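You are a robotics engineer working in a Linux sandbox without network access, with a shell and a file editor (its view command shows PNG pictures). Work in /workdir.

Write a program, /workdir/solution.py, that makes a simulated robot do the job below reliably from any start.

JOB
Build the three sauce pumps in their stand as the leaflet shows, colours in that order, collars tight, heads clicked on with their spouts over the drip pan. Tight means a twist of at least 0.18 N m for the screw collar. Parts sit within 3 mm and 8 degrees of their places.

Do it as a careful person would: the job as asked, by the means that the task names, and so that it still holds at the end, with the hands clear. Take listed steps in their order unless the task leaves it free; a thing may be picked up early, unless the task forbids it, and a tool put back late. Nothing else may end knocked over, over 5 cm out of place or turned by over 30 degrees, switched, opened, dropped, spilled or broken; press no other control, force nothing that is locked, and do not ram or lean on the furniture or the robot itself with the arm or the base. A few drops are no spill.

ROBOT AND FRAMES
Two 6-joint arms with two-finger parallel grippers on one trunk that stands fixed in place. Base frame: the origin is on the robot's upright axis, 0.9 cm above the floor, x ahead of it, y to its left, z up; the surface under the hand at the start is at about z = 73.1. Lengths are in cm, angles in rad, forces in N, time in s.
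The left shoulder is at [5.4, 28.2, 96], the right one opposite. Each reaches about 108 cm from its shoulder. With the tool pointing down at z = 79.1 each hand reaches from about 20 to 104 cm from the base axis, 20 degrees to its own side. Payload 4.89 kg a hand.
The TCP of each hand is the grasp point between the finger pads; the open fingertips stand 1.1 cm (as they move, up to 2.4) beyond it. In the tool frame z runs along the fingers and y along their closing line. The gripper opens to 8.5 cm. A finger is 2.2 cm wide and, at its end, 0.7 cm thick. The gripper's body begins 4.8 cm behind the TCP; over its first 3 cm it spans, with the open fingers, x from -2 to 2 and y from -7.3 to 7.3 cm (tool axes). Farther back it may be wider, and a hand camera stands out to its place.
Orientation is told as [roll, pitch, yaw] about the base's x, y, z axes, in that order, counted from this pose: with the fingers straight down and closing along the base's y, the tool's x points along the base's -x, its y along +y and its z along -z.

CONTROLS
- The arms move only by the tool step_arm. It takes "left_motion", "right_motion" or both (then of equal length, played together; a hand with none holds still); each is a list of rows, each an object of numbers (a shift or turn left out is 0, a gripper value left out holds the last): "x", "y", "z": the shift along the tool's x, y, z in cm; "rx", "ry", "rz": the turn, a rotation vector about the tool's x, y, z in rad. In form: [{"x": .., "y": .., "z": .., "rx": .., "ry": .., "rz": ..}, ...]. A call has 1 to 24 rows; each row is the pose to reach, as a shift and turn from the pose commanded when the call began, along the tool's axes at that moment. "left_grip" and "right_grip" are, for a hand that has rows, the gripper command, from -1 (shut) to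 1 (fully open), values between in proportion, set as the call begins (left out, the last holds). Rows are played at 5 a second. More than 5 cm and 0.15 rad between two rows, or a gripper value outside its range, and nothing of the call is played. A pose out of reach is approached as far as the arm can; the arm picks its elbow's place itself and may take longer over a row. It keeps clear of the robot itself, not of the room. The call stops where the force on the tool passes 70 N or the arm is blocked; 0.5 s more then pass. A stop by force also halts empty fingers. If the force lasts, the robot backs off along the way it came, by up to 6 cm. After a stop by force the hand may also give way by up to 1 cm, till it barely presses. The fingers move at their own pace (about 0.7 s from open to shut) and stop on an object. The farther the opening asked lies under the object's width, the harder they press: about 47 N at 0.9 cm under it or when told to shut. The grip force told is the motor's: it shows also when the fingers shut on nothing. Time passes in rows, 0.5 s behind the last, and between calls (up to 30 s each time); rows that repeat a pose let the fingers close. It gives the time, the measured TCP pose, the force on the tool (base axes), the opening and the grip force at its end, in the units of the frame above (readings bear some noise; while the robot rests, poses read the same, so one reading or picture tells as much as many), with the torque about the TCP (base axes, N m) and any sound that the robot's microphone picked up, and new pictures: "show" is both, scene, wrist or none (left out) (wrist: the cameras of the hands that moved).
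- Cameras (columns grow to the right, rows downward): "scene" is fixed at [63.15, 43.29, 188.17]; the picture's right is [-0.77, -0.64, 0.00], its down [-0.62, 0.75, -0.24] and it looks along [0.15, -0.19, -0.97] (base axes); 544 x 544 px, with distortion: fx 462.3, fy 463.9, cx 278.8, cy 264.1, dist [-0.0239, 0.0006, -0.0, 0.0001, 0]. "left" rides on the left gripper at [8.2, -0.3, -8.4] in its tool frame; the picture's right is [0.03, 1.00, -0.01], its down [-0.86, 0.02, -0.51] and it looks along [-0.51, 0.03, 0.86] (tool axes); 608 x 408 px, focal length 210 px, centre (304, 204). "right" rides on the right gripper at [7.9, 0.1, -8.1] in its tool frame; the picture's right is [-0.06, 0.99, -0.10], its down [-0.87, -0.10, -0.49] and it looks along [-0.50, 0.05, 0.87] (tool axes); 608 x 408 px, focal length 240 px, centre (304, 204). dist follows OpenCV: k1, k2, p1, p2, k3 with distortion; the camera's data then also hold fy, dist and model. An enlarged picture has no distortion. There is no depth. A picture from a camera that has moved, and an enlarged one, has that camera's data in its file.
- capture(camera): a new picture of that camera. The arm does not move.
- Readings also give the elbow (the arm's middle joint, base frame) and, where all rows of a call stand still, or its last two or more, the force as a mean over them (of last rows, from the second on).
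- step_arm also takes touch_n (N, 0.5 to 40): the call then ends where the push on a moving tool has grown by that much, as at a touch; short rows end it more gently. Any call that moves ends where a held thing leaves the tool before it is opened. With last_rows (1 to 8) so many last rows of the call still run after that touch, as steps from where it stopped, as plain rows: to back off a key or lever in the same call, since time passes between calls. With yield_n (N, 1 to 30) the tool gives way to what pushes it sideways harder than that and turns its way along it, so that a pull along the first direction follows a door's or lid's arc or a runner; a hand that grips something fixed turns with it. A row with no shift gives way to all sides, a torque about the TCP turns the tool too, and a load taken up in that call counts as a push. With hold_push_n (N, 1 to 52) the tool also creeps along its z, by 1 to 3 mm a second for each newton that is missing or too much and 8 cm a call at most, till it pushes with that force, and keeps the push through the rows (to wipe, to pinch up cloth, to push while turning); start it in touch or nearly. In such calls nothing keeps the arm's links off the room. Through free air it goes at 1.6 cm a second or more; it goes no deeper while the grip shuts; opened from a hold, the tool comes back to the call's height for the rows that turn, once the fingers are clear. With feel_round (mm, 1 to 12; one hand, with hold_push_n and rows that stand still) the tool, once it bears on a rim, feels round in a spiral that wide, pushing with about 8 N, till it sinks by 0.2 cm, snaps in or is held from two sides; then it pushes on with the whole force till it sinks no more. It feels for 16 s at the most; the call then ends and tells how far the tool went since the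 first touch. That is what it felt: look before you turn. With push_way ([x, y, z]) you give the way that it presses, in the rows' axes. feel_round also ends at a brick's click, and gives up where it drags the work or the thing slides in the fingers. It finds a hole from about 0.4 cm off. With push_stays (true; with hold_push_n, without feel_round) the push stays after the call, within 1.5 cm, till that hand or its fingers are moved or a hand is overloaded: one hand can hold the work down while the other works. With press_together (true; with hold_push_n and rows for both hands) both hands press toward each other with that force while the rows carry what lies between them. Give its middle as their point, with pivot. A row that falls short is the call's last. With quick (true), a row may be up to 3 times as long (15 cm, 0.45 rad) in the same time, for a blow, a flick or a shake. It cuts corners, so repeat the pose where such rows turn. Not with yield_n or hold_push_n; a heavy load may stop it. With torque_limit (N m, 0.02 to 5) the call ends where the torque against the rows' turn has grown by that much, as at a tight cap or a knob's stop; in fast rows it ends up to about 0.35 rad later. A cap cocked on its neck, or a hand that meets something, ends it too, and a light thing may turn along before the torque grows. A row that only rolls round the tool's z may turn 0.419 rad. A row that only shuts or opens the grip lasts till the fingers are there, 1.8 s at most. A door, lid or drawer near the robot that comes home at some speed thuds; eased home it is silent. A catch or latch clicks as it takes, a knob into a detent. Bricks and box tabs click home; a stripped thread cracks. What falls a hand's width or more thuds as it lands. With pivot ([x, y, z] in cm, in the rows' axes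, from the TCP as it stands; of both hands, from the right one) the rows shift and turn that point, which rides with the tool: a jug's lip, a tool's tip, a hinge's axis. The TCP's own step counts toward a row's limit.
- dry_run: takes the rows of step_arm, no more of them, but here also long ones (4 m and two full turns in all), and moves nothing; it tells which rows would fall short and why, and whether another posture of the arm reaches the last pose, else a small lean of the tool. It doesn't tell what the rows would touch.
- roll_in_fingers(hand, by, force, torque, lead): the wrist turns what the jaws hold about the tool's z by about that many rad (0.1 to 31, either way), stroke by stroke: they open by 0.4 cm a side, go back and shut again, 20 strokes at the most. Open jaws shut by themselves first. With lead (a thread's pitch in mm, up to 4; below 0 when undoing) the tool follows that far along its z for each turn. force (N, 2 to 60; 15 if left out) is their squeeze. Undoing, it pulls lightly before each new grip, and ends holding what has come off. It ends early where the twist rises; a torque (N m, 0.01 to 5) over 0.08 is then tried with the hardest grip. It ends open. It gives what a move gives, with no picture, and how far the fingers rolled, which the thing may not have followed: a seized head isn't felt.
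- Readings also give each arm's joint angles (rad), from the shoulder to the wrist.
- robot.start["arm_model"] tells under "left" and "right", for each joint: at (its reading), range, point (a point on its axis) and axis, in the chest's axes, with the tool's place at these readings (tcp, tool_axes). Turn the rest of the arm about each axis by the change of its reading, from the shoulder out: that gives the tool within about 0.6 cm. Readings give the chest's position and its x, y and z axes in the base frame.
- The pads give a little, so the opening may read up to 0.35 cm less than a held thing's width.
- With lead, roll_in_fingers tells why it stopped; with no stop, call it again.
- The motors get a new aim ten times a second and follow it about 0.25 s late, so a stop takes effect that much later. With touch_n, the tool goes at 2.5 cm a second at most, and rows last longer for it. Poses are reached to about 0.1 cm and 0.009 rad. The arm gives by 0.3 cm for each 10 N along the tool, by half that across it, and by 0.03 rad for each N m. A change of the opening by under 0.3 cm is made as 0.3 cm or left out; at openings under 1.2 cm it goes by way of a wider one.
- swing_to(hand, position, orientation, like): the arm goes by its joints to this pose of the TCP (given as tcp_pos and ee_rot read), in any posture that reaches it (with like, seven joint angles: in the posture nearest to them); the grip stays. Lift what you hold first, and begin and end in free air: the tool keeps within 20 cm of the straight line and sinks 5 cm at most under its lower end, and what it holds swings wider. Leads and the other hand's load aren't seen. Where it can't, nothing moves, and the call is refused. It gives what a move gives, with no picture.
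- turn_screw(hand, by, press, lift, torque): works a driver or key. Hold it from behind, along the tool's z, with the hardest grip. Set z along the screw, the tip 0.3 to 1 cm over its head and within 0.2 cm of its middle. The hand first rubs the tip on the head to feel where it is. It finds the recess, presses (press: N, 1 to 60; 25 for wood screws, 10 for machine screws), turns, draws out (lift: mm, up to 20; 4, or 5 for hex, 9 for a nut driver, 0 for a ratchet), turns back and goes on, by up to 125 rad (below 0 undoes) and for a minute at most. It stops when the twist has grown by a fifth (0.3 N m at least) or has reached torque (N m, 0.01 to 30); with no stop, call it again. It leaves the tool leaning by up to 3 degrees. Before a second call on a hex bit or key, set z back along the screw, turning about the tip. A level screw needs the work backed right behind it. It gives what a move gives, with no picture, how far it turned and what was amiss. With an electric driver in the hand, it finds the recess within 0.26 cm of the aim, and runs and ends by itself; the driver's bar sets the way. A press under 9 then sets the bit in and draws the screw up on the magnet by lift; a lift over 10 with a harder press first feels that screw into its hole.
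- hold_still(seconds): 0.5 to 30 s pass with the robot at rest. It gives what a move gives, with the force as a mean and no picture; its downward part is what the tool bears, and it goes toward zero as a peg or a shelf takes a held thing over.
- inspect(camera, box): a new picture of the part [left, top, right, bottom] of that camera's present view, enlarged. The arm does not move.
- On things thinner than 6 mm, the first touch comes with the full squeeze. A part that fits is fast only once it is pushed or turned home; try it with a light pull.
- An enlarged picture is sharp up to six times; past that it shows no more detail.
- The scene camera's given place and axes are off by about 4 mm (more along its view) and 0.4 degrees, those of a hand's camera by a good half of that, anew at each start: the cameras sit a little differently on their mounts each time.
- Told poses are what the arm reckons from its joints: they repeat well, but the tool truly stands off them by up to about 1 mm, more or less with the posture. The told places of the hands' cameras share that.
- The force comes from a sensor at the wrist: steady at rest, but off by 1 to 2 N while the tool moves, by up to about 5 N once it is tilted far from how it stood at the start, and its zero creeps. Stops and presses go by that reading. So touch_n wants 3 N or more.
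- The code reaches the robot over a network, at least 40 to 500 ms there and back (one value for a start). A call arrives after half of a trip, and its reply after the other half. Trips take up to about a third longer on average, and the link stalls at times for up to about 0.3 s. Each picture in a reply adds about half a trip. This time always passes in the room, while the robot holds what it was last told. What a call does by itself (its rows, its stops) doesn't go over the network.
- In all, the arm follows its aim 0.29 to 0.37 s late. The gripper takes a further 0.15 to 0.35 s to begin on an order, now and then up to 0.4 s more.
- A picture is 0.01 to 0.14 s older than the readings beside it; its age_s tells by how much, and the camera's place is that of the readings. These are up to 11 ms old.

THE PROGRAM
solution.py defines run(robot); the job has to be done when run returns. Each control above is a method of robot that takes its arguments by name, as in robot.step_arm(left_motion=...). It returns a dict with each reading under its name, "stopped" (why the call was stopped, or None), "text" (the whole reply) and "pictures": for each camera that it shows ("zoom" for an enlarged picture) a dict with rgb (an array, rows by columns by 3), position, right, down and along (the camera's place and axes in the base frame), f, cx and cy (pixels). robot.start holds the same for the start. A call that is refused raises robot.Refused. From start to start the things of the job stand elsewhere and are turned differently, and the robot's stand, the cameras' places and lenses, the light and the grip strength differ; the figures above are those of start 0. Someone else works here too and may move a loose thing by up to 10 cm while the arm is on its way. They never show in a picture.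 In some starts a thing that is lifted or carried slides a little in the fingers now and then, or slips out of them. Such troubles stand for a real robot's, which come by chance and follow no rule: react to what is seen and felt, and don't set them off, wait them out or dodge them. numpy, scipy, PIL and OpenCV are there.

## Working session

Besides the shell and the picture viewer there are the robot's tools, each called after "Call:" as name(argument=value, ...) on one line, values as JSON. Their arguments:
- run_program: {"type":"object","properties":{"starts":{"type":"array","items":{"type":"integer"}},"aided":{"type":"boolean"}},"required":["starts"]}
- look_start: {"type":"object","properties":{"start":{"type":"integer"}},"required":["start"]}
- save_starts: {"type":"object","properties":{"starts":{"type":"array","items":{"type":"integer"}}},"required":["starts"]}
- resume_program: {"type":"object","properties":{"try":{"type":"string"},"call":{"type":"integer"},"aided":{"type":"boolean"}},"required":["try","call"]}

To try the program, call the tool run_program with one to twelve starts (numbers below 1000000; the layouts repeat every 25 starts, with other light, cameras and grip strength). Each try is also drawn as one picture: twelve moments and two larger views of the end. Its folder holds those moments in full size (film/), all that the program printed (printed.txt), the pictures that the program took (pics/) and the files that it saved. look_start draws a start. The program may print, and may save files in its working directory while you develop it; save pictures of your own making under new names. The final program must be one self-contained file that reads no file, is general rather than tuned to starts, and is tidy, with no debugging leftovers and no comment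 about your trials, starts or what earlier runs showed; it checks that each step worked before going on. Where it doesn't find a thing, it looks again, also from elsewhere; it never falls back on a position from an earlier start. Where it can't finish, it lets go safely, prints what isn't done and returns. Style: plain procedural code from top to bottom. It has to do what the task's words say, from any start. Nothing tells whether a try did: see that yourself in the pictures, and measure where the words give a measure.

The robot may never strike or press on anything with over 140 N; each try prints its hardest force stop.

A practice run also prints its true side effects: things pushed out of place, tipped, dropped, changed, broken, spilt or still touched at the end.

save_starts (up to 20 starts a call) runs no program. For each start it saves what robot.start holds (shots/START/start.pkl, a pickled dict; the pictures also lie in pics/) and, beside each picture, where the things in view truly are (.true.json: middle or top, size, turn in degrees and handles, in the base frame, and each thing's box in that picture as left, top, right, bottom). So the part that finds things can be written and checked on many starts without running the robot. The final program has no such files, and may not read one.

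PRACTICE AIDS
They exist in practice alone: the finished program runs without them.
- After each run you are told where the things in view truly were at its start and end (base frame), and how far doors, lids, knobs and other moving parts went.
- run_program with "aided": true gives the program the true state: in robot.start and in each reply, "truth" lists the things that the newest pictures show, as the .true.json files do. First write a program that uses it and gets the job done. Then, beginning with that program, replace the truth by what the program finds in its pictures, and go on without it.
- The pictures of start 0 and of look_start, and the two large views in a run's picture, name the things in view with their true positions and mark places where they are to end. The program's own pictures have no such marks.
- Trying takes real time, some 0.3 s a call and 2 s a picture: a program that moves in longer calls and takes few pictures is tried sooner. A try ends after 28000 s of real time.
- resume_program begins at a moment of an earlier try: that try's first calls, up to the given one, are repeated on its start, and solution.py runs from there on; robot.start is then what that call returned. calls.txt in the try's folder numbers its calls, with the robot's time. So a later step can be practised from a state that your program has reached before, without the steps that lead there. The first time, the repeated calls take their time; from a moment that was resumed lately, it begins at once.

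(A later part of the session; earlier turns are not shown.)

View /workdir/tmp/fin_a.png

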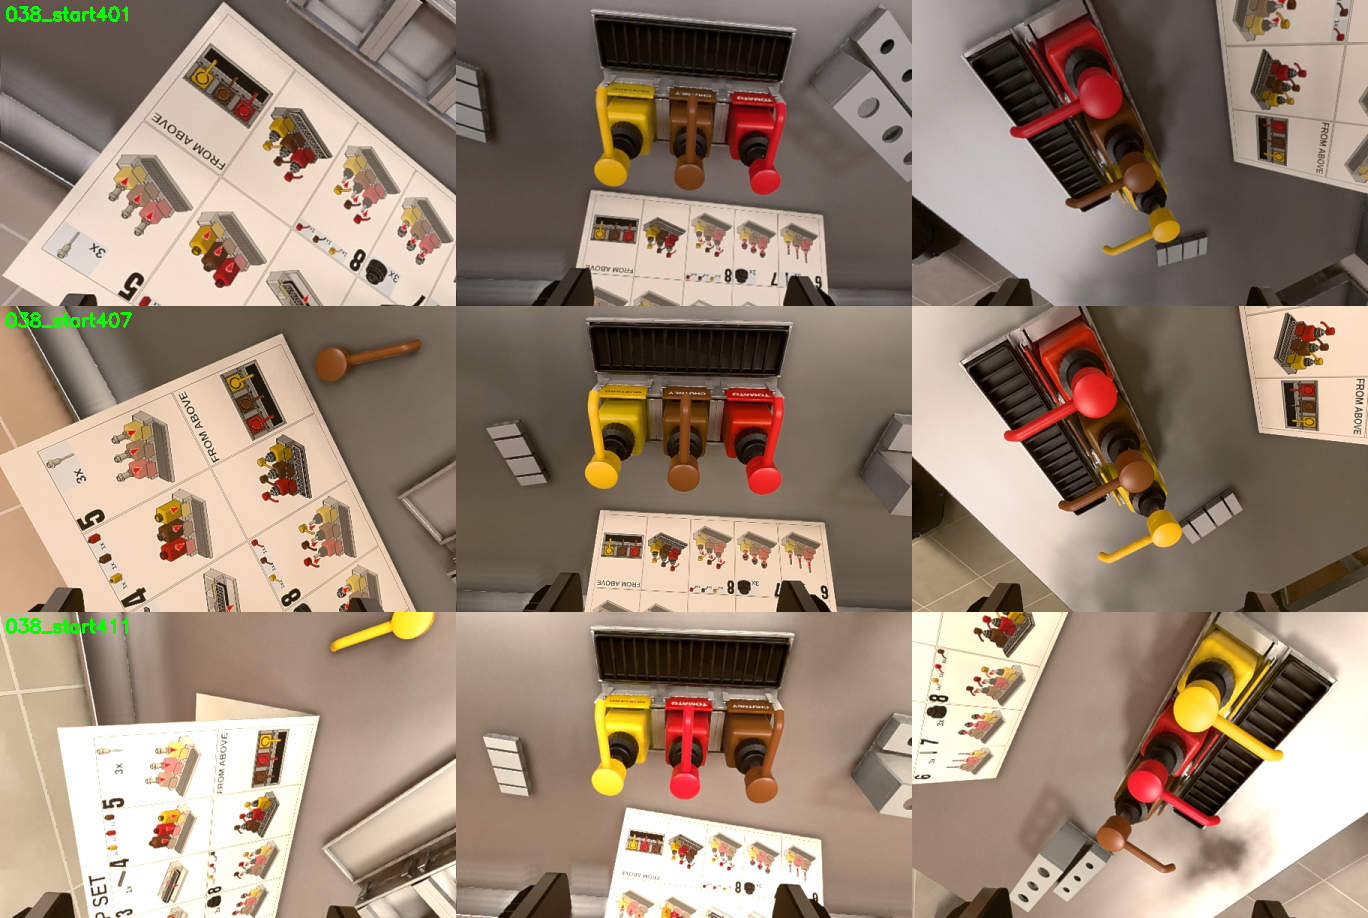

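View /workdir/tmp/fin_b.png

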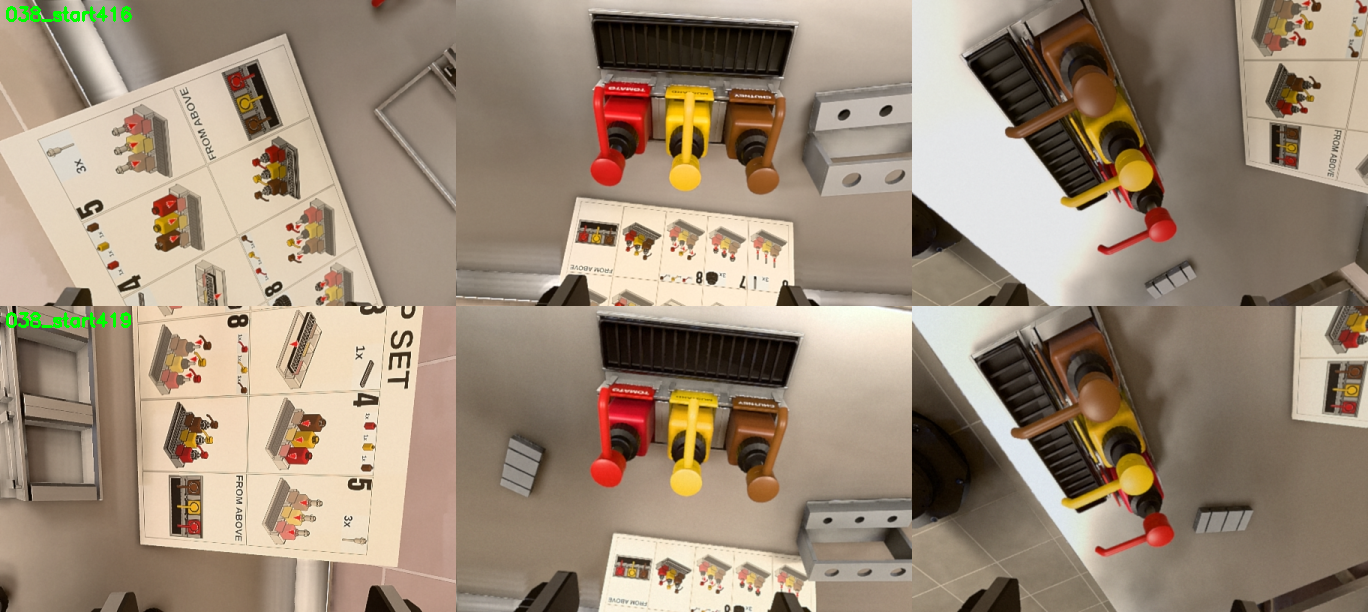

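View /workdir/runs/038_start446/film.png

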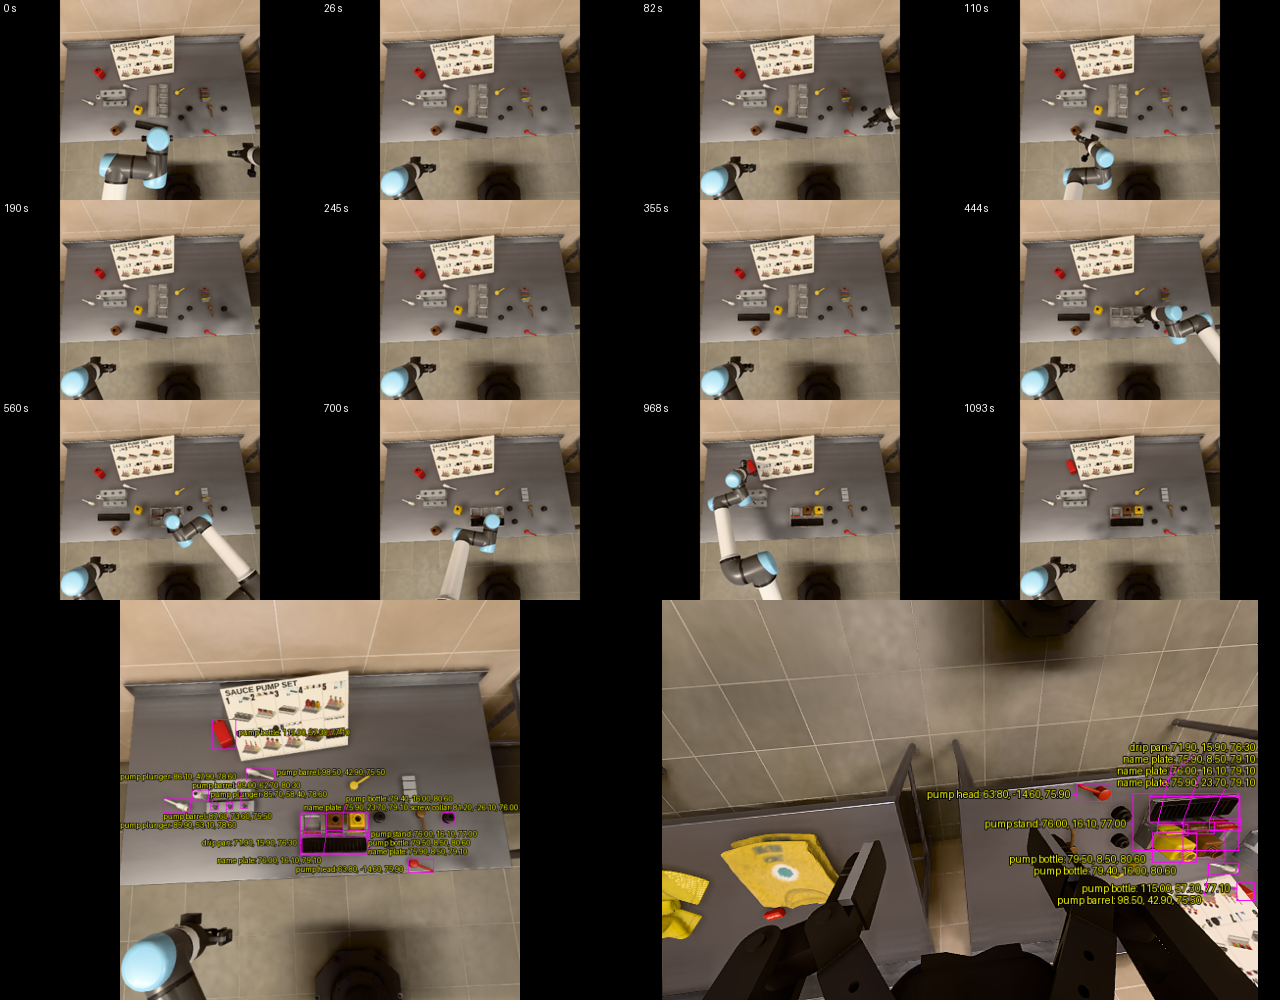

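```bash
cd /workdir && cat src/50_plan.py
```

```text
# ----------------------------------------------------------------------------
# Planning: grips, free spots and ways through the air
# ----------------------------------------------------------------------------

APPROACH = 6.0
NEAR = 97.0
MAKESHIFT = 3
ROUND, FINE = range(0, 360, 15), range(0, 360, 6)
TILTS, SIDEWAYS = range(-135, 136, 15), range(24, 157, 6)


def swivel(line, tilt, sink=0.0):
    """Turn the closing line from y about z, and then tilt the tool about it; in degrees."""
    return spin(z=math.radians(line)) @ shift(x=-sink) @ spin(y=math.radians(tilt))


def full(centre, width, bite, lines, tilts=TILTS, cost=0.0):
    """Holds in which the fingertips reach past a centre by bite."""
    return centre, width, cost, [swivel(line, tilt) @ DOWN @ shift(z=bite)
                                 for line in lines for tilt in tilts]


def shallow(centre, width, depth, lines=FINE, tilts=SIDEWAYS, cost=MAKESHIFT):
    """Holds from the side, in which the pads' corners pass the centre's z axis by depth only."""
    return centre, width, cost, [
        swivel(line, tilt, depth - 0.5) @ shift(0.6 * np.sign(90 - tilt), 0, -0.5) @ DOWN @ roll
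        for roll in turns(2) for line in lines for tilt in tilts]


@cache
def holds():
    """The ways to hold each kind. Makeshift ones are for what lies far off, cramped or fallen."""
    return {
        "stand": [full(shift(0, 3.55, 4.0), 6.8, 1.1, (0, 180), TILTS[8:11]),
                  full(shift(0, 0.45, 4.0), 0.6, 0.9, (0, 180), cost=1),
                  *(full(shift(x, 2.9, 3.6), 2.44, 1.5, (90, 270), cost=2) for x in (-4, 4))],
        "rack": [full(shift(0, 6, 9.9) @ spin(x=lean), 5.0, 1.8, (0, 180), cost=5 * abs(lean))
                 for lean in (-0.25, 0, 0.25)],
        "plate": [full(shift(z=3.5), 6.0, 0.65, (90, 270)),
                  full(shift(z=3.8), 6.0, 0.6, (90, 270), cost=1),
                  shallow(shift(z=3.6), 6.0, 0.07, (90, 270), (30, 45, 60), 2),
                  shallow(shift(z=2.1), 6.0, 0.07, (90, 270)),
                  shallow(shift(z=2.1) @ spin(y=math.pi / 2), 4.2, 0.07, (90, 270)),
                  *(full(shift(x, 0, z), 0.3, 0.3, (0, 180), ROUND, MAKESHIFT + 1)
                    for x in (-2.3, 2.3) for z in (0.7, 3.5))],
        "pan": [full(shift(z=1.4), 5.24, 0.8, (0, 180)),
                *(full(shift(x, 0, 1.4), 5.24, 0.6, (0, 180), cost=MAKESHIFT)
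                  for x in (-7, -3.5, 3.5, 7)),
                *(full(shift(x, y, 1.8), 0.2, 0.4, (0, 180), [0], 2 + abs(x))
                  for x in (-4, 0, 4) for y in (-2.52, 2.52))],
        "bottle": [full(shift(z=8.0), 5.38, 1.1, ROUND[::6]),
                   full(shift(z=10.6), 3.14, 0.7, ROUND[::2], TILTS[5:14], 1.5),
                   full(shift(z=11.0), 3.14, 1.3, ROUND, (-60, -45, 45, 60), 1),
                   full(shift(z=10.73), 3.14, 0.9, ROUND, (-60, 60), 1.2),
                   full(shift(z=10.6), 3.14, 0.7, FINE, (-60, -54, 54, 60), MAKESHIFT),
                   *(shallow(shift(z=z), 5.38, -0.5, ROUND[::6]) for z in (2, 5))],
        "barrel": [full(shift(z=11.3), 2.1, 0.8, ROUND, TILTS[3:16]),
                   full(shift(z=8.0), 2.1, 0.6, ROUND, [*TILTS[:7], *TILTS[12:]]),
                   full(shift(z=11.1), 2.1, 0.45, FINE, range(-90, 91, 6), MAKESHIFT),
                   *(shallow(shift(z=z), 0.75, 0.35) for z in (0.8, 2.8, 4.6)),
                   *(shallow(shift(z=z), 2.1, 0.4) for z in (7.4, 10.9)),
                   shallow(shift(z=9.7), 3.12, 0.4)],
        "plunger": [full(shift(z=6.5), 1.2, 1.0, ROUND[::2]),
                    shallow(shift(z=6.3), 1.2, 0.43, FINE, (30, 45, 60), 2),
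                    *(shallow(shift(z=z), 1.2, 0.2) for z in (3.3, 6.9)),
                    shallow(shift(z=0.6), 1.44, 0.1)],
        "collar": [full(shift(z=1.1), 4.16, 0.6, ROUND[::2]),
                   full(shift(z=0.9), 4.16, 0.4, ROUND, ROUND, MAKESHIFT),
                   full(shift(z=2.7), 2.96, 0.3, ROUND, TILTS[4:15], MAKESHIFT)],
        "head": [full(shift(z=1.7), 3.1, 0.9, range(50, 131, 10)),
                 full(shift(z=1.7), 3.1, 0.9, range(230, 311, 10), cost=0.5),
                 *(full(shift(z=1.9), 3.1, 0.3, range(side + 50, side + 131, 10), FINE, MAKESHIFT)
                   for side in (0, 180)),
                 *(shallow(shift(z=z), width, 0.1, (28, 34, 40, 140, 146, 152))
                   for z, width in ((0.7, 2.96), (1.9, 3.1))),
                 *(shallow(shift(0, -y, 1.74) @ spin(x=math.pi / 2), 0.86, 0.4, cost=MAKESHIFT + 1)
                   for y in (3.5, 5.8))],
    }


@cache
def clean_holds(kind):
    """The holds of a kind, without those in which a pad would close on a flange or a spout."""
    kept = []
    for centre, width, cost, tools in holds()[kind]:
        tools, points = np.array(tools), apply(inverse(centre), design(kind).skin)
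        if kind in ("barrel", "collar", "head"):
            x, y, z = np.moveaxis((points - tools[:, None, :3, 3]) @ tools[:, :3, :3], -1, 0)
            under_pad = np.hypot(np.maximum(np.abs(x) - 0.6, 0), np.maximum(z + 0.5, 0)) < 0.47
            tools = tools[~(under_pad & (np.abs(y) > width / 2 + 0.13)).any(axis=1)]
        kept.append((centre, width, cost, tools))
    return kept


def grips_of(thing, limit=np.inf):
    """The ways to hold a thing that cost less than a limit, with the tool's pose in its frame."""
    scale, grips = thing.shape.scale, []
    for centre, width, cost, tools in clean_holds(thing.kind):
        width *= scale
        poses = frame(centre[:3, :3], scale * centre[:3, 3]) @ tools @ shift(z=-fingertip(width))
        grips += [SimpleNamespace(pose=pose, width=width, cost=cost,
                                  opening=width + (1 if cost < MAKESHIFT else 0.6))
                  for pose in poses if cost < limit]
    return grips


def obstacles(things):
    return cKDTree(np.concatenate([np.empty((0, 3))]
                                  + [apply(thing.pose, thing.shape.skin) for thing in things]))


def gaps(world, tree, centres, radii, enough):
    """The room around each ball, up to enough."""
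    room = np.minimum(centres[..., 2] - world.table - radii, enough)
    for radius in np.unique(radii):
        alike = radii == radius
        nearest = tree.query(centres[:, alike], distance_upper_bound=radius + enough)[0]
        room[:, alike] = np.minimum(room[:, alike], nearest - radius)
    return room


def links_of(hand, poses):
    """For each tool pose, points along the arm from the elbow to the wrist."""
    joints = posture(hand, poses).joints
    return np.concatenate([np.linspace(joints[:, k], joints[:, k + 1], count, axis=1)[:, 1:]
                           for k, count in enumerate((6, 3, 3))], axis=1)


def ground_under(world, hand, tool):
    """The places (x, y) over which hand and arm hang low as they come to a pose."""
    poses = np.array([tool @ shift(z=-back) for back in (0, 6, 12, 18)])
    points = np.concatenate([poses[:, :3, 3], *links_of(hand, poses[:2])])
    low = points[points[:, 2] < max(world.table + 19, tool[2, 3] + 1)]
    return np.vstack([ring(radius, 0, x, y) for radius in (1, 3.5, 6) for x, y, _ in low])[:, :2]


def clearance(world, tree, hand, poses, balls, enough=2.5):
    """For each tool pose, the least room around the fingers and around the rest of the arm."""
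    links = links_of(hand, poses)
    centres = balls[:, :3] @ poses[:, :3, :3].transpose(0, 2, 1) + poses[:, None, :3, 3]
    radii = np.concatenate([balls[:, 3], np.full(links.shape[1], 6.5)])
    room = gaps(world, tree, np.concatenate([centres, links], axis=1), radii, enough)
    return room[:, radii < 1].min(axis=1), room[:, radii >= 1].min(axis=1)


def effort(hand, poses):
    """What it costs an arm to hold each tool pose; endless where it can't."""
    held = posture(hand, poses)
    tilt = np.arccos(np.clip(-poses[..., 2, 2], -1, 1))
    cost = (1.5 * tilt ** 2 + 0.05 * held.angles[..., 3] ** 2
            + 0.5 * ramp(held.stretch, 77, 81) + 20 * ramp(held.stretch, 80.5, 81.4) ** 0.5)
    return np.where(held.reached & (tilt < 1.2), cost, np.inf)


def grip_costs(world, grips, poses, tree=None):
    """The cost of each (pose of a thing, hand, grip), of taking or leaving the thing there."""
    if len(poses) > 1 and len(poses) * len(grips) > 12000:
        return np.concatenate([grip_costs(world, grips, half, tree)
                               for half in np.array_split(poses, 2)])
    tools = np.asarray(poses)[:, None] @ np.array([grip.pose for grip in grips])
    openings = np.array([grip.opening for grip in grips])
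    costs = []
    for hand in world.hands:
        cost = effort(hand, tools) + [grip.cost for grip in grips]
        cost[~posture(hand, shift(z=APPROACH) @ tools).reached] = np.inf
        cost[~posture(hand, tools @ shift(z=-APPROACH)).reached] = np.inf
        for opening in np.unique(openings) if tree else ():
            for back, shut in ((0, 0), (0, 1), (0.4 * APPROACH, 0), (APPROACH, 0)):
                tried = np.isfinite(cost) & (openings == opening)
                fingers, rest = clearance(world, tree, hand, tools[tried] @ shift(z=-back),
                                          gripper_balls(opening - shut), 1.5)
                crowding = 0.4 * ramp(fingers, 0.8, 0) ** 2 + 0.4 * ramp(rest, 1.5, 0)
                cost[tried] += np.where((fingers > 0.06) & (rest > 0.2), crowding, np.inf)
        costs.append(cost)
    return np.stack(costs, axis=1)


def footprint(thing, pose=None):
    points = apply(thing.pose if pose is None else pose, thing.shape.skin)
    return thinned(points[:, :2], 1.0)


def table_border(world):
    """The lines round the things on the table, with some more room to the left and right."""
    points = np.concatenate([footprint(thing) for thing in world.things])
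    wider = np.concatenate([points + (0, 8), points - (0, 8)])
    wider = wider[np.abs(wider[:, 1] - points[:, 1].mean()) < 55]
    return ConvexHull(np.concatenate([points, wider])).equations


def inside_table(world, points):
    """How far points (x, y) lie inside the known part of the table."""
    return -(points @ world.border[:, :2].T + world.border[:, 2]).max(axis=-1)


def free_poses(world, thing, shunned=(), rests=1):
    """Roomy places all over the table to put a thing down, off the shunned footprints."""
    others = without(world.things, *family(thing))
    taken = cKDTree(np.concatenate([*map(footprint, others), *shunned,
                                    *(footprint(other, other.home) for other in others)]))
    spots = np.mgrid[BENCH[0]:NEAR:2, BENCH[2]:BENCH[3]:2].reshape(2, -1).T
    poses, costs = [], []
    for way in rests_of(world, thing)[:rests]:
        for rest in turns(12) @ way:
            covered = spots[:, None] + footprint(thing, rest)
            room = taken.query(covered, distance_upper_bound=8)[0].min(axis=1)
            margin = inside_table(world, covered).min(axis=1)
            cost = (2 * ramp(room, 8, 0) ** 2 + ramp(margin, 6, 0)
                    + 0.02 * np.linalg.norm(spots - middle_of(thing)[:2], axis=1))
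            order = [k for k in np.argsort(cost) if room[k] > 1.5 and margin[k] > 0]
            cells = np.unique((spots[order] / 16).round(), axis=0, return_index=True)[1]
            poses += [shift(*spots[order[k]]) @ rest for k in cells]
            costs += [cost[order[k]] for k in cells]
    return np.reshape(poses, (-1, 4, 4)), np.reshape(costs, (-1, 1, 1))


def within_reach(hand, pose):
    """A pose, drawn in toward the shoulder as far as the arm needs."""
    inward = unit(SHOULDER[:2] * (1, hand.side) - pose[:2, 3])
    while posture(hand, pose).stretch > 80.8:
        pose = shift(*0.5 * inward) @ pose
    return pose


def detour(world, hand, goal):
    """How far aside to carry a load at half way, so that it passes over bare table."""
    start, end = middle_of(hand.load)[:2], apply(goal @ hand.hold, hand.load.shape.middle)[:2]
    offsets = np.mgrid[-24:25:2, -24:25:2].reshape(2, -1).T
    bends = (start + end) / 2 + offsets
    ways = np.concatenate([np.linspace(start, bends, 25), np.linspace(bends, end, 25)])
    taken = cKDTree(np.concatenate([*map(footprint, without(world.things, *family(hand.load)))]))
    far = np.linalg.norm(ways - SHOULDER[:2] * (1, hand.side), axis=-1)
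    risks = (1 + 4 * ramp(taken.query(ways)[0], 6, 1) + 8 * ramp(far, 84, 92)
             + 16 * ramp(inside_table(world, ways), 13, 0) ** 2)
    costs = (risks[1:] * np.linalg.norm(np.diff(ways, axis=0), axis=-1)).sum(axis=0)
    return offsets[np.argmin(costs + 0.1 * np.linalg.norm(offsets, axis=1))]


def travel(world, hand, goal, opening=None):
    """Go to a pose through the air: an empty hand well above everything, a load low and slowly."""
    balls = gripper_balls(max(hand.opening, opening or 0))
    passage = [hand.aim] + between(hand, hand.aim, goal, 2.0 if hand.load else 4.0)
    floors = [max(world.table + 16, min(hand.aim[2, 3], goal[2, 3]))] * len(passage)
    if hand.load:
        points = thinned(apply(hand.hold, hand.load.shape.skin), 1.2)
        balls = np.concatenate([balls, np.column_stack([points, np.full(len(points), 0.4)])])
        aside = detour(world, hand, goal)
        passage = [shift(*aside * (1 - abs(part))) @ pose
                   for part, pose in zip(np.linspace(-1, 1, len(passage)), passage)]
        floors = [pose[2, 3] + world.table + 2.5 - lowest(hand.load, pose @ hand.hold)
                  for pose in passage]
    tree = obstacles(without(world.things, *family(hand.load)))
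    levels = []
    for pose, floor in zip(passage, floors):
        tried = np.array([shift(z=floor - pose[2, 3] + rise) @ pose for rise in range(26)])
        room = np.min(clearance(world, tree, hand, tried, balls, 1.6), axis=0)
        levels.append(floor + 1 + max(np.flatnonzero(room < 1.5), default=-1))
    levels[0], levels[-1] = max(levels[0], hand.aim[2, 3]), max(levels[-1], goal[2, 3])
    places = np.array(passage)[:, :2, 3]
    spans = np.linalg.norm(places - places[:, None], axis=-1)
    levels = (levels - (4 if hand.load else 0.7) * np.maximum(spans - 4.2, 0)).max(axis=1)
    stops = [hand.aim, *(within_reach(hand, shift(z=level - pose[2, 3]) @ pose)
                         for pose, level in zip(passage, levels)), goal]
    path = [pose for one, two in zip(stops, stops[1:]) if max(apart(one, two)) > 0.001
            for pose in between(hand, one, two, 3.5 if hand.load else 4.9)]
    if not play(hand, path + [goal] * 2, opening):
        raise Mishap(f"the {hand.name} arm was stopped: {hand.reply['stopped']}")


def rest_pose(hand):
    return shift(48, 50 * hand.side, 110) @ DOWN


def take_turn(world, hand):
    """Get the other hand out of this one's way."""
    for other in without(world.hands, hand):
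        if apart(other.aim, rest_pose(other))[0] > 1:
            travel(world, other, rest_pose(other))
```

```bash
cd /workdir && cat src/70_carry.py src/30_arms.py
```

```text
# ----------------------------------------------------------------------------
# Picking up and putting down
# ----------------------------------------------------------------------------

EXTRA_MOVE = 4.0
ATTEMPTS = 12
LYING_ABOUT = ("pan", "bottle", "barrel", "collar", "head")


def alike_poses(thing, pose):
    return pose @ turns(KINDS[thing.kind][2] or 24)


def plan_move(world, thing, goals, goal_costs=0.0):
    """The hand and grip that bring a thing to a goal, or to a stop from which that can be done.

    It tries the direct way, then stops on the table, and then stops that turn the thing over.
    """
    every = grips_of(thing)
    tree = obstacles(without(world.things, *family(thing)))
    takes = grip_costs(world, every, [thing.pose], tree)
    for miss in thing.misses:
        takes += [2 * (np.abs(grip.pose - miss).max() < 0.6) for grip in every]
    useful = np.array([grip.cost < MAKESHIFT for grip in every])
    leaves = np.full((len(goals), *takes.shape[1:]), np.inf)
    leaves[..., useful] = grip_costs(world, grips_of(thing, MAKESHIFT), goals, tree) + goal_costs
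    least = takes.min() + leaves.min(initial=np.inf)
    useful[np.argsort(takes[0].min(axis=0))[:40]] = True
    for rests in (0, 1, 4) if np.isfinite(least) else ():
        useful |= (rests > 1) & (np.random.default_rng(0).random(len(every)) * len(every) < 700)
        grips = [grip for grip, kept in zip(every, useful) if kept]
        poses, onward = goals, leaves[..., useful]
        if rests:
            stops, stop_costs = free_poses(world, thing, rests=rests)
            at_stops = grip_costs(world, grips, stops, tree)
            poses = np.concatenate([goals, stops])
            for _ in range(3):
                beyond = (at_stops + onward.min(axis=0)).min(axis=(1, 2), keepdims=True)
                onward = np.concatenate([onward[:len(goals)],
                                         at_stops + stop_costs + EXTRA_MOVE + beyond])
        costs = takes[..., useful] + onward
        if costs.min() < (np.inf if rests else least + EXTRA_MOVE):
            pose, hand, grip = cheapest(costs)
            return SimpleNamespace(hand=world.hands[hand], grip=grips[grip], goal=poses[pose],
                                   final=pose < len(goals))
    return None


def sink_to_ground(hand, width):
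    """Lower the fingers onto what lies under them, and leave them a little room to shut."""
    if not play(hand, between(hand, hand.aim, shift(z=-0.55) @ hand.aim, 0.04), touch_n=4):
        growth = fingertip(width) - fingertip(hand.opening)
        move(hand, shift(z=-0.5 * growth * hand.tool[2, 2]) @ hand.tool)


def loose_parts(world):
    return [part for part in world.things if part.kind in LYING_ABOUT and part.pump is None]


def grasp(world, hand, thing, grip):
    """Look at a thing once more and shut the fingers on it."""
    take_turn(world, hand)
    above = thing.pose @ grip.pose @ shift(z=-APPROACH)
    room = clearance(world, obstacles(world.things), hand, above[None], gripper_balls(OPEN))
    travel(world, hand, above, OPEN if np.min(room) > 0.5 else grip.opening)
    if not still_there(world, thing, [snap(hand, apply(thing.pose, thing.shape.corners * 1.2))]):
        raise Mishap(f"the {thing.kind} is not where it was seen")
    height = np.ptp(apply(thing.pose, thing.shape.corners)[:, 2])
    flat = thing.kind in ("plate", "plunger") and height < 1.8
    tool = shift(z=0.15 * flat) @ thing.pose @ grip.pose
    set_opening(hand, grip.opening)
    play(hand, between(hand, hand.aim, tool @ shift(z=-4)) + [tool @ shift(z=-0.3), tool, tool],
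         touch_n=6)
    if apart(hand.tool, tool)[0] > 0.3:
        near = [part for part in without(loose_parts(world), thing) if thing.misses
                and length(middle_of(part) - tool[:3, 3]) < part.shape.size + 6]
        raise Mishap(f"the fingers met something on their way to the {thing.kind}", *near)
    if flat:
        sink_to_ground(hand, grip.width)
    set_opening(hand, grip.width - 1.2)
    if abs(hand.opening - grip.width) > 0.35 or hand.opening < 0.1:
        raise Mishap(f"the fingers did not get the {thing.kind}")
    detach(world, thing)
    hand.load, hand.origin = thing, thing.pose
    hand.width, hand.hold = hand.opening, inverse(hand.tool) @ thing.pose


def lift(world, hand):
    """Lift the load, and draw it out from under whatever stands over it."""
    move(hand, shift(z=2.7) @ hand.aim, 0.9)
    points = apply(hand.load.pose, hand.load.shape.skin)
    others = obstacles(without(world.things, *family(hand.load))).data
    roof = cKDTree(others[others[:, 2] > points[:, 2].max(), :2])
    covered = points[roof.query(points[:, :2])[0] < 0.5, :2]
    if len(covered):
        way = unit(hand.tool[:2, 3] - covered.mean(axis=0))
        move(hand, shift(*way * (np.ptp(covered @ way) + 1.5)) @ hand.aim, touch_n=6)


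def release(hand):
    """Open the fingers a little and draw them back."""
    hand.load = None
    set_opening(hand, hand.opening + 1.0)
    move(hand, hand.aim @ shift(z=-APPROACH), 1.5)


def measure_load(hand, picture):
    """See how the load sits in the fingers; a head may also have turned about its own axis."""
    load, start, best = hand.load, hand.load.pose, 0.32
    for turn in (0, -0.1, 0.1) if load.kind == "head" else (0,):
        place(load, start @ spin(z=turn))
        if load.kind == "head":
            fit(load, [picture], leeway=TURNED, doubt=0.3, pivot=load.pose)
        share = refit(load, [picture], family(load), IN_FINGERS, hand.tool)
        if share > best + 0.03:
            best, hand.hold = share, inverse(hand.tool) @ load.pose
    place(load, hand.tool @ hand.hold)
    if best < 0.35:
        raise Mishap(f"the {load.kind} is askew in the fingers")


def hover(world, hand, goal, height, beneath=()):
    """Hold the load over a goal and measure it there; give the picture."""
    travel(world, hand, within_reach(hand, shift(z=height) @ goal @ inverse(hand.hold)))
    picture = snap(hand, np.concatenate([apply(hand.load.pose, hand.load.shape.corners), *beneath]))
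    measure_load(hand, picture)
    return picture


def set_down(hand, goal):
    """Lower the load till it bears at a goal, and let go of it."""
    tool = goal @ inverse(hand.hold)
    if move(hand, shift(z=0.8) @ tool, 0.5, touch_n=6):
        move(hand, shift(z=-0.2) @ tool, 0.15, touch_n=5)
    release(hand)


def put_down(world, hand, goal):
    load = hand.load
    lift(world, hand)
    hover(world, hand, goal, 2.5)
    set_down(hand, goal)
    place(load, goal)


def give_up_load(world, hand):
    """After a mishap, put back what the hand still holds, and get the hand clear."""
    try:
        if hand.load:
            travel(world, hand, within_reach(hand, shift(z=3.5) @ hand.origin @ inverse(hand.hold)))
            return set_down(hand, hand.origin)
    except Mishap as mishap:
        print(mishap)
    return release(hand)


def make_room(world, thing, goals, goal_costs):
    """Move the neighbour aside that keeps the hands from a thing or from its goals."""
    ends = np.array([thing.pose, *goals[:1]])[:, :3, 3]
    movable = without(loose_parts(world), thing)
    movable.sort(key=lambda other: np.linalg.norm(middle_of(other) - ends, axis=1).min()
                 - other.shape.size)
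    racks = without(all_of(world, "rack"), thing)
    for gone in [*([other] for other in movable[:4] + racks), movable[:3], movable[:3] + racks]:
        fewer = without(world.things, *sum(map(family, gone), []))
        plan = plan_move(among(world, fewer), thing, goals, goal_costs)
        if plan:
            if gone[0].kind == "rack" and gone[0].home is None:
                gone[0].home = gone[0].pose
            zone = [ground_under(world, plan.hand, pose @ plan.grip.pose)
                    for pose in (thing.pose, plan.goal)]
            return carry(world, gone[0], *free_poses(world, gone[0], zone))
    raise RuntimeError(f"the {thing.kind} can't be reached")


def advance(world, thing, goals, goal_costs, finish):
    """Make one move with a thing toward its goals, or clear up a mishap; tell if it is there."""
    for origin in thing.pose @ turns(KINDS[thing.kind][2] or 4):
        place(thing, origin)
        plan = plan_move(world, thing, goals, goal_costs)
        if plan:
            break
    else:
        settle(world, thing)
        make_room(world, thing, goals, goal_costs)
        return False
    try:
        grasp(world, plan.hand, thing, plan.grip)
        (finish if plan.final else put_down)(world, plan.hand, plan.goal)
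        thing.misses.clear()
        return plan.final
    except Mishap as mishap:
        thing.misses.append(plan.grip.pose)
        trouble, *suspects = mishap.args
        print(f"{trouble}; trying again")
        give_up_load(world, plan.hand)
    for suspect in suspects:
        find_again(world, suspect)
    find_again(world, thing, [origin, plan.goal])
    return False


def carry(world, thing, goals, goal_costs=0.0):
    """Put a thing down at one of the goals."""
    if not any(advance(world, thing, goals, goal_costs, put_down) for _ in range(ATTEMPTS)):
        raise RuntimeError(f"the {thing.kind} could not be moved")


# ----------------------------------------------------------------------------
# Arms: reach, bulk and plain moves
# ----------------------------------------------------------------------------

SHOULDER = np.array([6.0, 42.0, 96.0])
UPPER_ARM, FOREARM, WRIST, SIDE_STEP, TOOL = 42.5, 39.2, 10.0, 13.4, 24.2
OPEN = 8.5


def posture(hand, poses):
    """How the arm holds each tool pose: its angles, its stretch and where its joints are."""
    shoulder = SHOULDER * (1, hand.side, 1)
    wrist = poses[..., :3, 3] - TOOL * poses[..., :3, 2]
    x, y, z = np.moveaxis(wrist - shoulder, -1, 0)
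    out = np.sqrt(np.maximum(x * x + y * y - SIDE_STEP ** 2, 1.0))
    heading = np.arctan2(y, x) + np.arctan2(hand.side * SIDE_STEP, out)
    ahead = np.stack([np.cos(heading), np.sin(heading), 0 * heading], axis=-1)
    forward = np.einsum("...i,...ij->...j", ahead, poses[..., :3, :3])
    leftward = np.einsum("...i,...ij->...j", np.cross(UP, ahead), poses[..., :3, :3])
    pitch = np.arctan2(-forward[..., 2], -poses[..., 2, 2])
    lean = np.arcsin(np.clip(leftward[..., 2], -1, 1))
    roll = np.arctan2(-leftward[..., 0], leftward[..., 1])
    out, z = out - WRIST * np.cos(pitch), z + WRIST * np.sin(pitch)
    stretch = np.hypot(out, z)
    rise = np.arctan2(z, out) + np.arccos(np.clip(
        (UPPER_ARM ** 2 + stretch ** 2 - FOREARM ** 2) / (2 * UPPER_ARM * stretch), -1, 1))
    elbow = shoulder + UPPER_ARM * (np.cos(rise)[..., None] * ahead + np.sin(rise)[..., None] * UP)
    cuff = shoulder + out[..., None] * ahead + z[..., None] * UP
    knuckle = cuff - hand.side * SIDE_STEP * np.cross(UP, ahead)
    reached = (stretch > 28) & (stretch < 81.4) & (np.abs(roll) < 2.97) & (np.abs(lean) < 1.1)
    return SimpleNamespace(angles=np.stack([heading, pitch, lean, roll], axis=-1), stretch=stretch,
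                           joints=np.stack([elbow, cuff, knuckle, wrist], axis=-2), reached=reached)


def fingertip(opening):
    """How far the fingertips stand beyond the TCP."""
    return math.sqrt(5.715 ** 2 - (opening / 2 - 0.52) ** 2) - 3.21


def gripper_balls(opening):
    """Balls (x, y, z, radius) that fill the gripper and its camera, in the tool frame."""
    tip, half = fingertip(opening), opening / 2
    finger = [(x, half + 0.42, tip - 0.5, 0.4) for x in (-0.65, 0, 0.65)]
    finger += [(x, half + 0.36, tip - back, 0.4)
               for x in (-0.75, 0, 0.75) for back in (1.0, 1.8, 2.6, 3.4)]
    finger += [(x, half + 0.8, tip - back, 0.55) for x in (-0.55, 0.55) for back in (1.2, 2.1, 3.0)]
    finger += [(x, half + y, tip - back, 0.7)
               for x in (-1.3, 0, 1.3) for y, back in ((0.9, 4.2), (1.8, 4.6), (2.5, 5.1))]
    finger += [(0, half + 1.2, tip - 6.8, 2.2), (0, half / 2 + 2.8, -9.0, 2.4),
               (-1.6, 1.6, -8.4, 2.3), (1.6, 1.6, -8.4, 2.3)]
    link = np.linspace((half + 2.2, tip - 5.2), (5.7, -6.4 - 0.28 * opening), 4)[1:]
    finger += [(x, y, z, 1.0) for x in (-0.6, 0.6) for y, z in link]
    body = [(0, 0, -back, 4.6) for back in (11, 14, 17, 20)]
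    body += [(-4.4, 0, -11, 2.6), (8.4, 0, -10.2, 3.0), (5.5, 0, -13.5, 2.8)]
    return np.array(finger + [(x, -y, z, radius) for x, y, z, radius in finger] + body)


def note(hand, reply):
    """Keep the readings of a reply."""
    name, hand.reply = hand.name, reply
    hand.clicks += any(sound in reply["text"].partition("heard")[2] for sound in ("snap", "click"))
    axes = Rotation.from_euler("xyz", reply[f"{name}_ee_rot"]).as_matrix()
    hand.tool = frame(axes, reply[f"{name}_tcp_pos"]) @ DOWN
    hand.force = np.array(reply[f"{name}_contact_force"], float)
    hand.opening = min(reply[f"{name}_grip_width"], OPEN + 0.1)


def between(hand, start, end, step=4.5):
    """Poses along a straight line, turning the way that keeps the wrist in its range."""
    first, last = posture(hand, np.array([start, end])).angles
    count = max(1, math.ceil(apart(start, end)[0] / step))
    while True:
        poses = [start] + [
            frame(Rotation.from_euler("ZYX", angles[:3]).as_matrix(), point)
            @ spin(z=angles[3]) @ DOWN
            for angles, point in zip(np.linspace(first, last, count + 1)[1:],
                                     np.linspace(start[:3, 3], end[:3, 3], count + 1)[1:])]
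        widest = max(apart(one, two)[1] for one, two in zip(poses, poses[1:]))
        if widest < 0.14:
            return poses[1:]
        count = math.ceil(count * widest / 0.135)


def check_load(hand):
    """Let the load's pose follow the hand, and notice when the fingers have lost it."""
    if hand.load:
        place(hand.load, hand.tool @ hand.hold)
        if (hand.opening < max(hand.width - 0.7, hand.width / 2)
                or "left the tool" in (hand.reply["stopped"] or "")):
            kind, hand.load = hand.load.kind, None
            raise Mishap(f"the {kind} slipped out of the fingers")


def play(hand, poses, opening=None, **guard):
    """Move through poses; tell whether the move ran to its end."""
    if opening is not None:
        guard[f"{hand.name}_grip"] = float(np.clip(2 * opening / OPEN - 1, -1, 1))
    for first in range(0, len(poses), 24):
        batch = poses[first:first + 24]
        steps = [inverse(hand.aim) @ pose for pose in batch]
        rows = [dict(zip(("x", "y", "z", "rx", "ry", "rz"),
                         map(float, (*step[:3, 3], *turn_of(step))))) for step in steps]
        note(hand, hand.robot.step_arm(**{f"{hand.name}_motion": rows}, **guard))
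        lag = inverse(batch[-1]) @ hand.tool
        distance, angle = apart(batch[-1], hand.tool)
        trust = 1.0 if hand.reply["stopped"] or distance > 0.12 or angle > 0.012 else 0.25
        hand.aim = batch[-1] @ shift(*trust * lag[:3, 3]) @ spin(*trust * turn_of(lag))
        check_load(hand)
        if hand.reply["stopped"]:
            return False
    return True


def move(hand, pose, step=4.5, **guard):
    """Move straight to a pose and settle there."""
    return play(hand, between(hand, hand.aim, pose, step) + [pose], **guard)


def set_opening(hand, opening):
    """Drive the fingers to an opening and wait till they stand."""
    play(hand, [hand.aim] * 6, opening)
```

```bash
cd /workdir && tail -75 runs/038_start446/calls.txt | cut -c1-230; ls runs/038_start446/pics | tail -40
```

```text
288 869.0 s step_arm
289 871.8 s step_arm
290 874.1 s step_arm
291 876.9 s step_arm
292 878.8 s step_arm
293 883.0 s step_arm
294 883.2 s inspect
295 887.9 s step_arm
296 888.0 s inspect
297 893.3 s step_arm
298 893.4 s inspect
299 898.1 s step_arm
300 898.3 s inspect
301 904.0 s step_arm
302 906.6 s step_arm
303 906.8 s inspect
304 918.1 s step_arm
305 918.2 s inspect
306 923.2 s step_arm
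307 923.4 s inspect
308 929.2 s step_arm
309 932.3 s step_arm
310 932.4 s inspect
311 938.3 s step_arm
312 938.4 s inspect
313 944.1 s step_arm
314 946.1 s step_arm
315 946.2 s inspect
316 952.0 s step_arm
317 955.7 s step_arm
318 955.8 s inspect
319 960.5 s step_arm
320 960.7 s inspect
321 966.4 s step_arm
322 967.5 s step_arm
323 967.7 s inspect
324 971.8 s step_arm
325 971.9 s inspect
326 985.3 s step_arm
327 986.8 s step_arm
328 990.2 s step_arm
329 990.4 s inspect
330 995.0 s step_arm
331 995.1 s inspect
332 999.5 s step_arm
333 999.7 s inspect
334 1004.4 s step_arm
335 1004.5 s inspect
336 1010.2 s step_arm
337 1012.8 s step_arm
338 1012.9 s inspect
339 1023.9 s step_arm
340 1024.0 s inspect
341 1029.0 s step_arm
342 1029.1 s inspect
343 1034.8 s step_arm
344 1038.2 s step_arm
345 1038.3 s inspect
346 1044.0 s step_arm
347 1044.2 s inspect
348 1049.9 s step_arm
349 1051.8 s step_arm
350 1052.0 s inspect
351 1057.7 s step_arm
352 1061.4 s step_arm
353 1061.5 s inspect
354 1066.0 s step_arm
355 1066.2 s inspect
356 1071.8 s step_arm
357 1073.0 s step_arm
358 1073.1 s inspect
359 1077.2 s step_arm
360 1077.4 s inspect
361 1090.8 s step_arm
362 1092.5 s step_arm
357_zoom.json
357_zoom.png
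360_zoom.json
360_zoom.png
363_zoom.json
363_zoom.png
365_zoom.json
365_zoom.png
369_zoom.json
369_zoom.png
371_zoom.json
371_zoom.png
375_zoom.json
375_zoom.png
377_zoom.json
377_zoom.png
379_zoom.json
379_zoom.png
381_zoom.json
381_zoom.png
384_zoom.json
384_zoom.png
387_zoom.json
387_zoom.png
389_zoom.json
389_zoom.png
392_zoom.json
392_zoom.png
394_zoom.json
394_zoom.png
397_zoom.json
397_zoom.png
400_zoom.json
400_zoom.png
402_zoom.json
402_zoom.png
405_zoom.json
405_zoom.png
407_zoom.json
407_zoom.png
```

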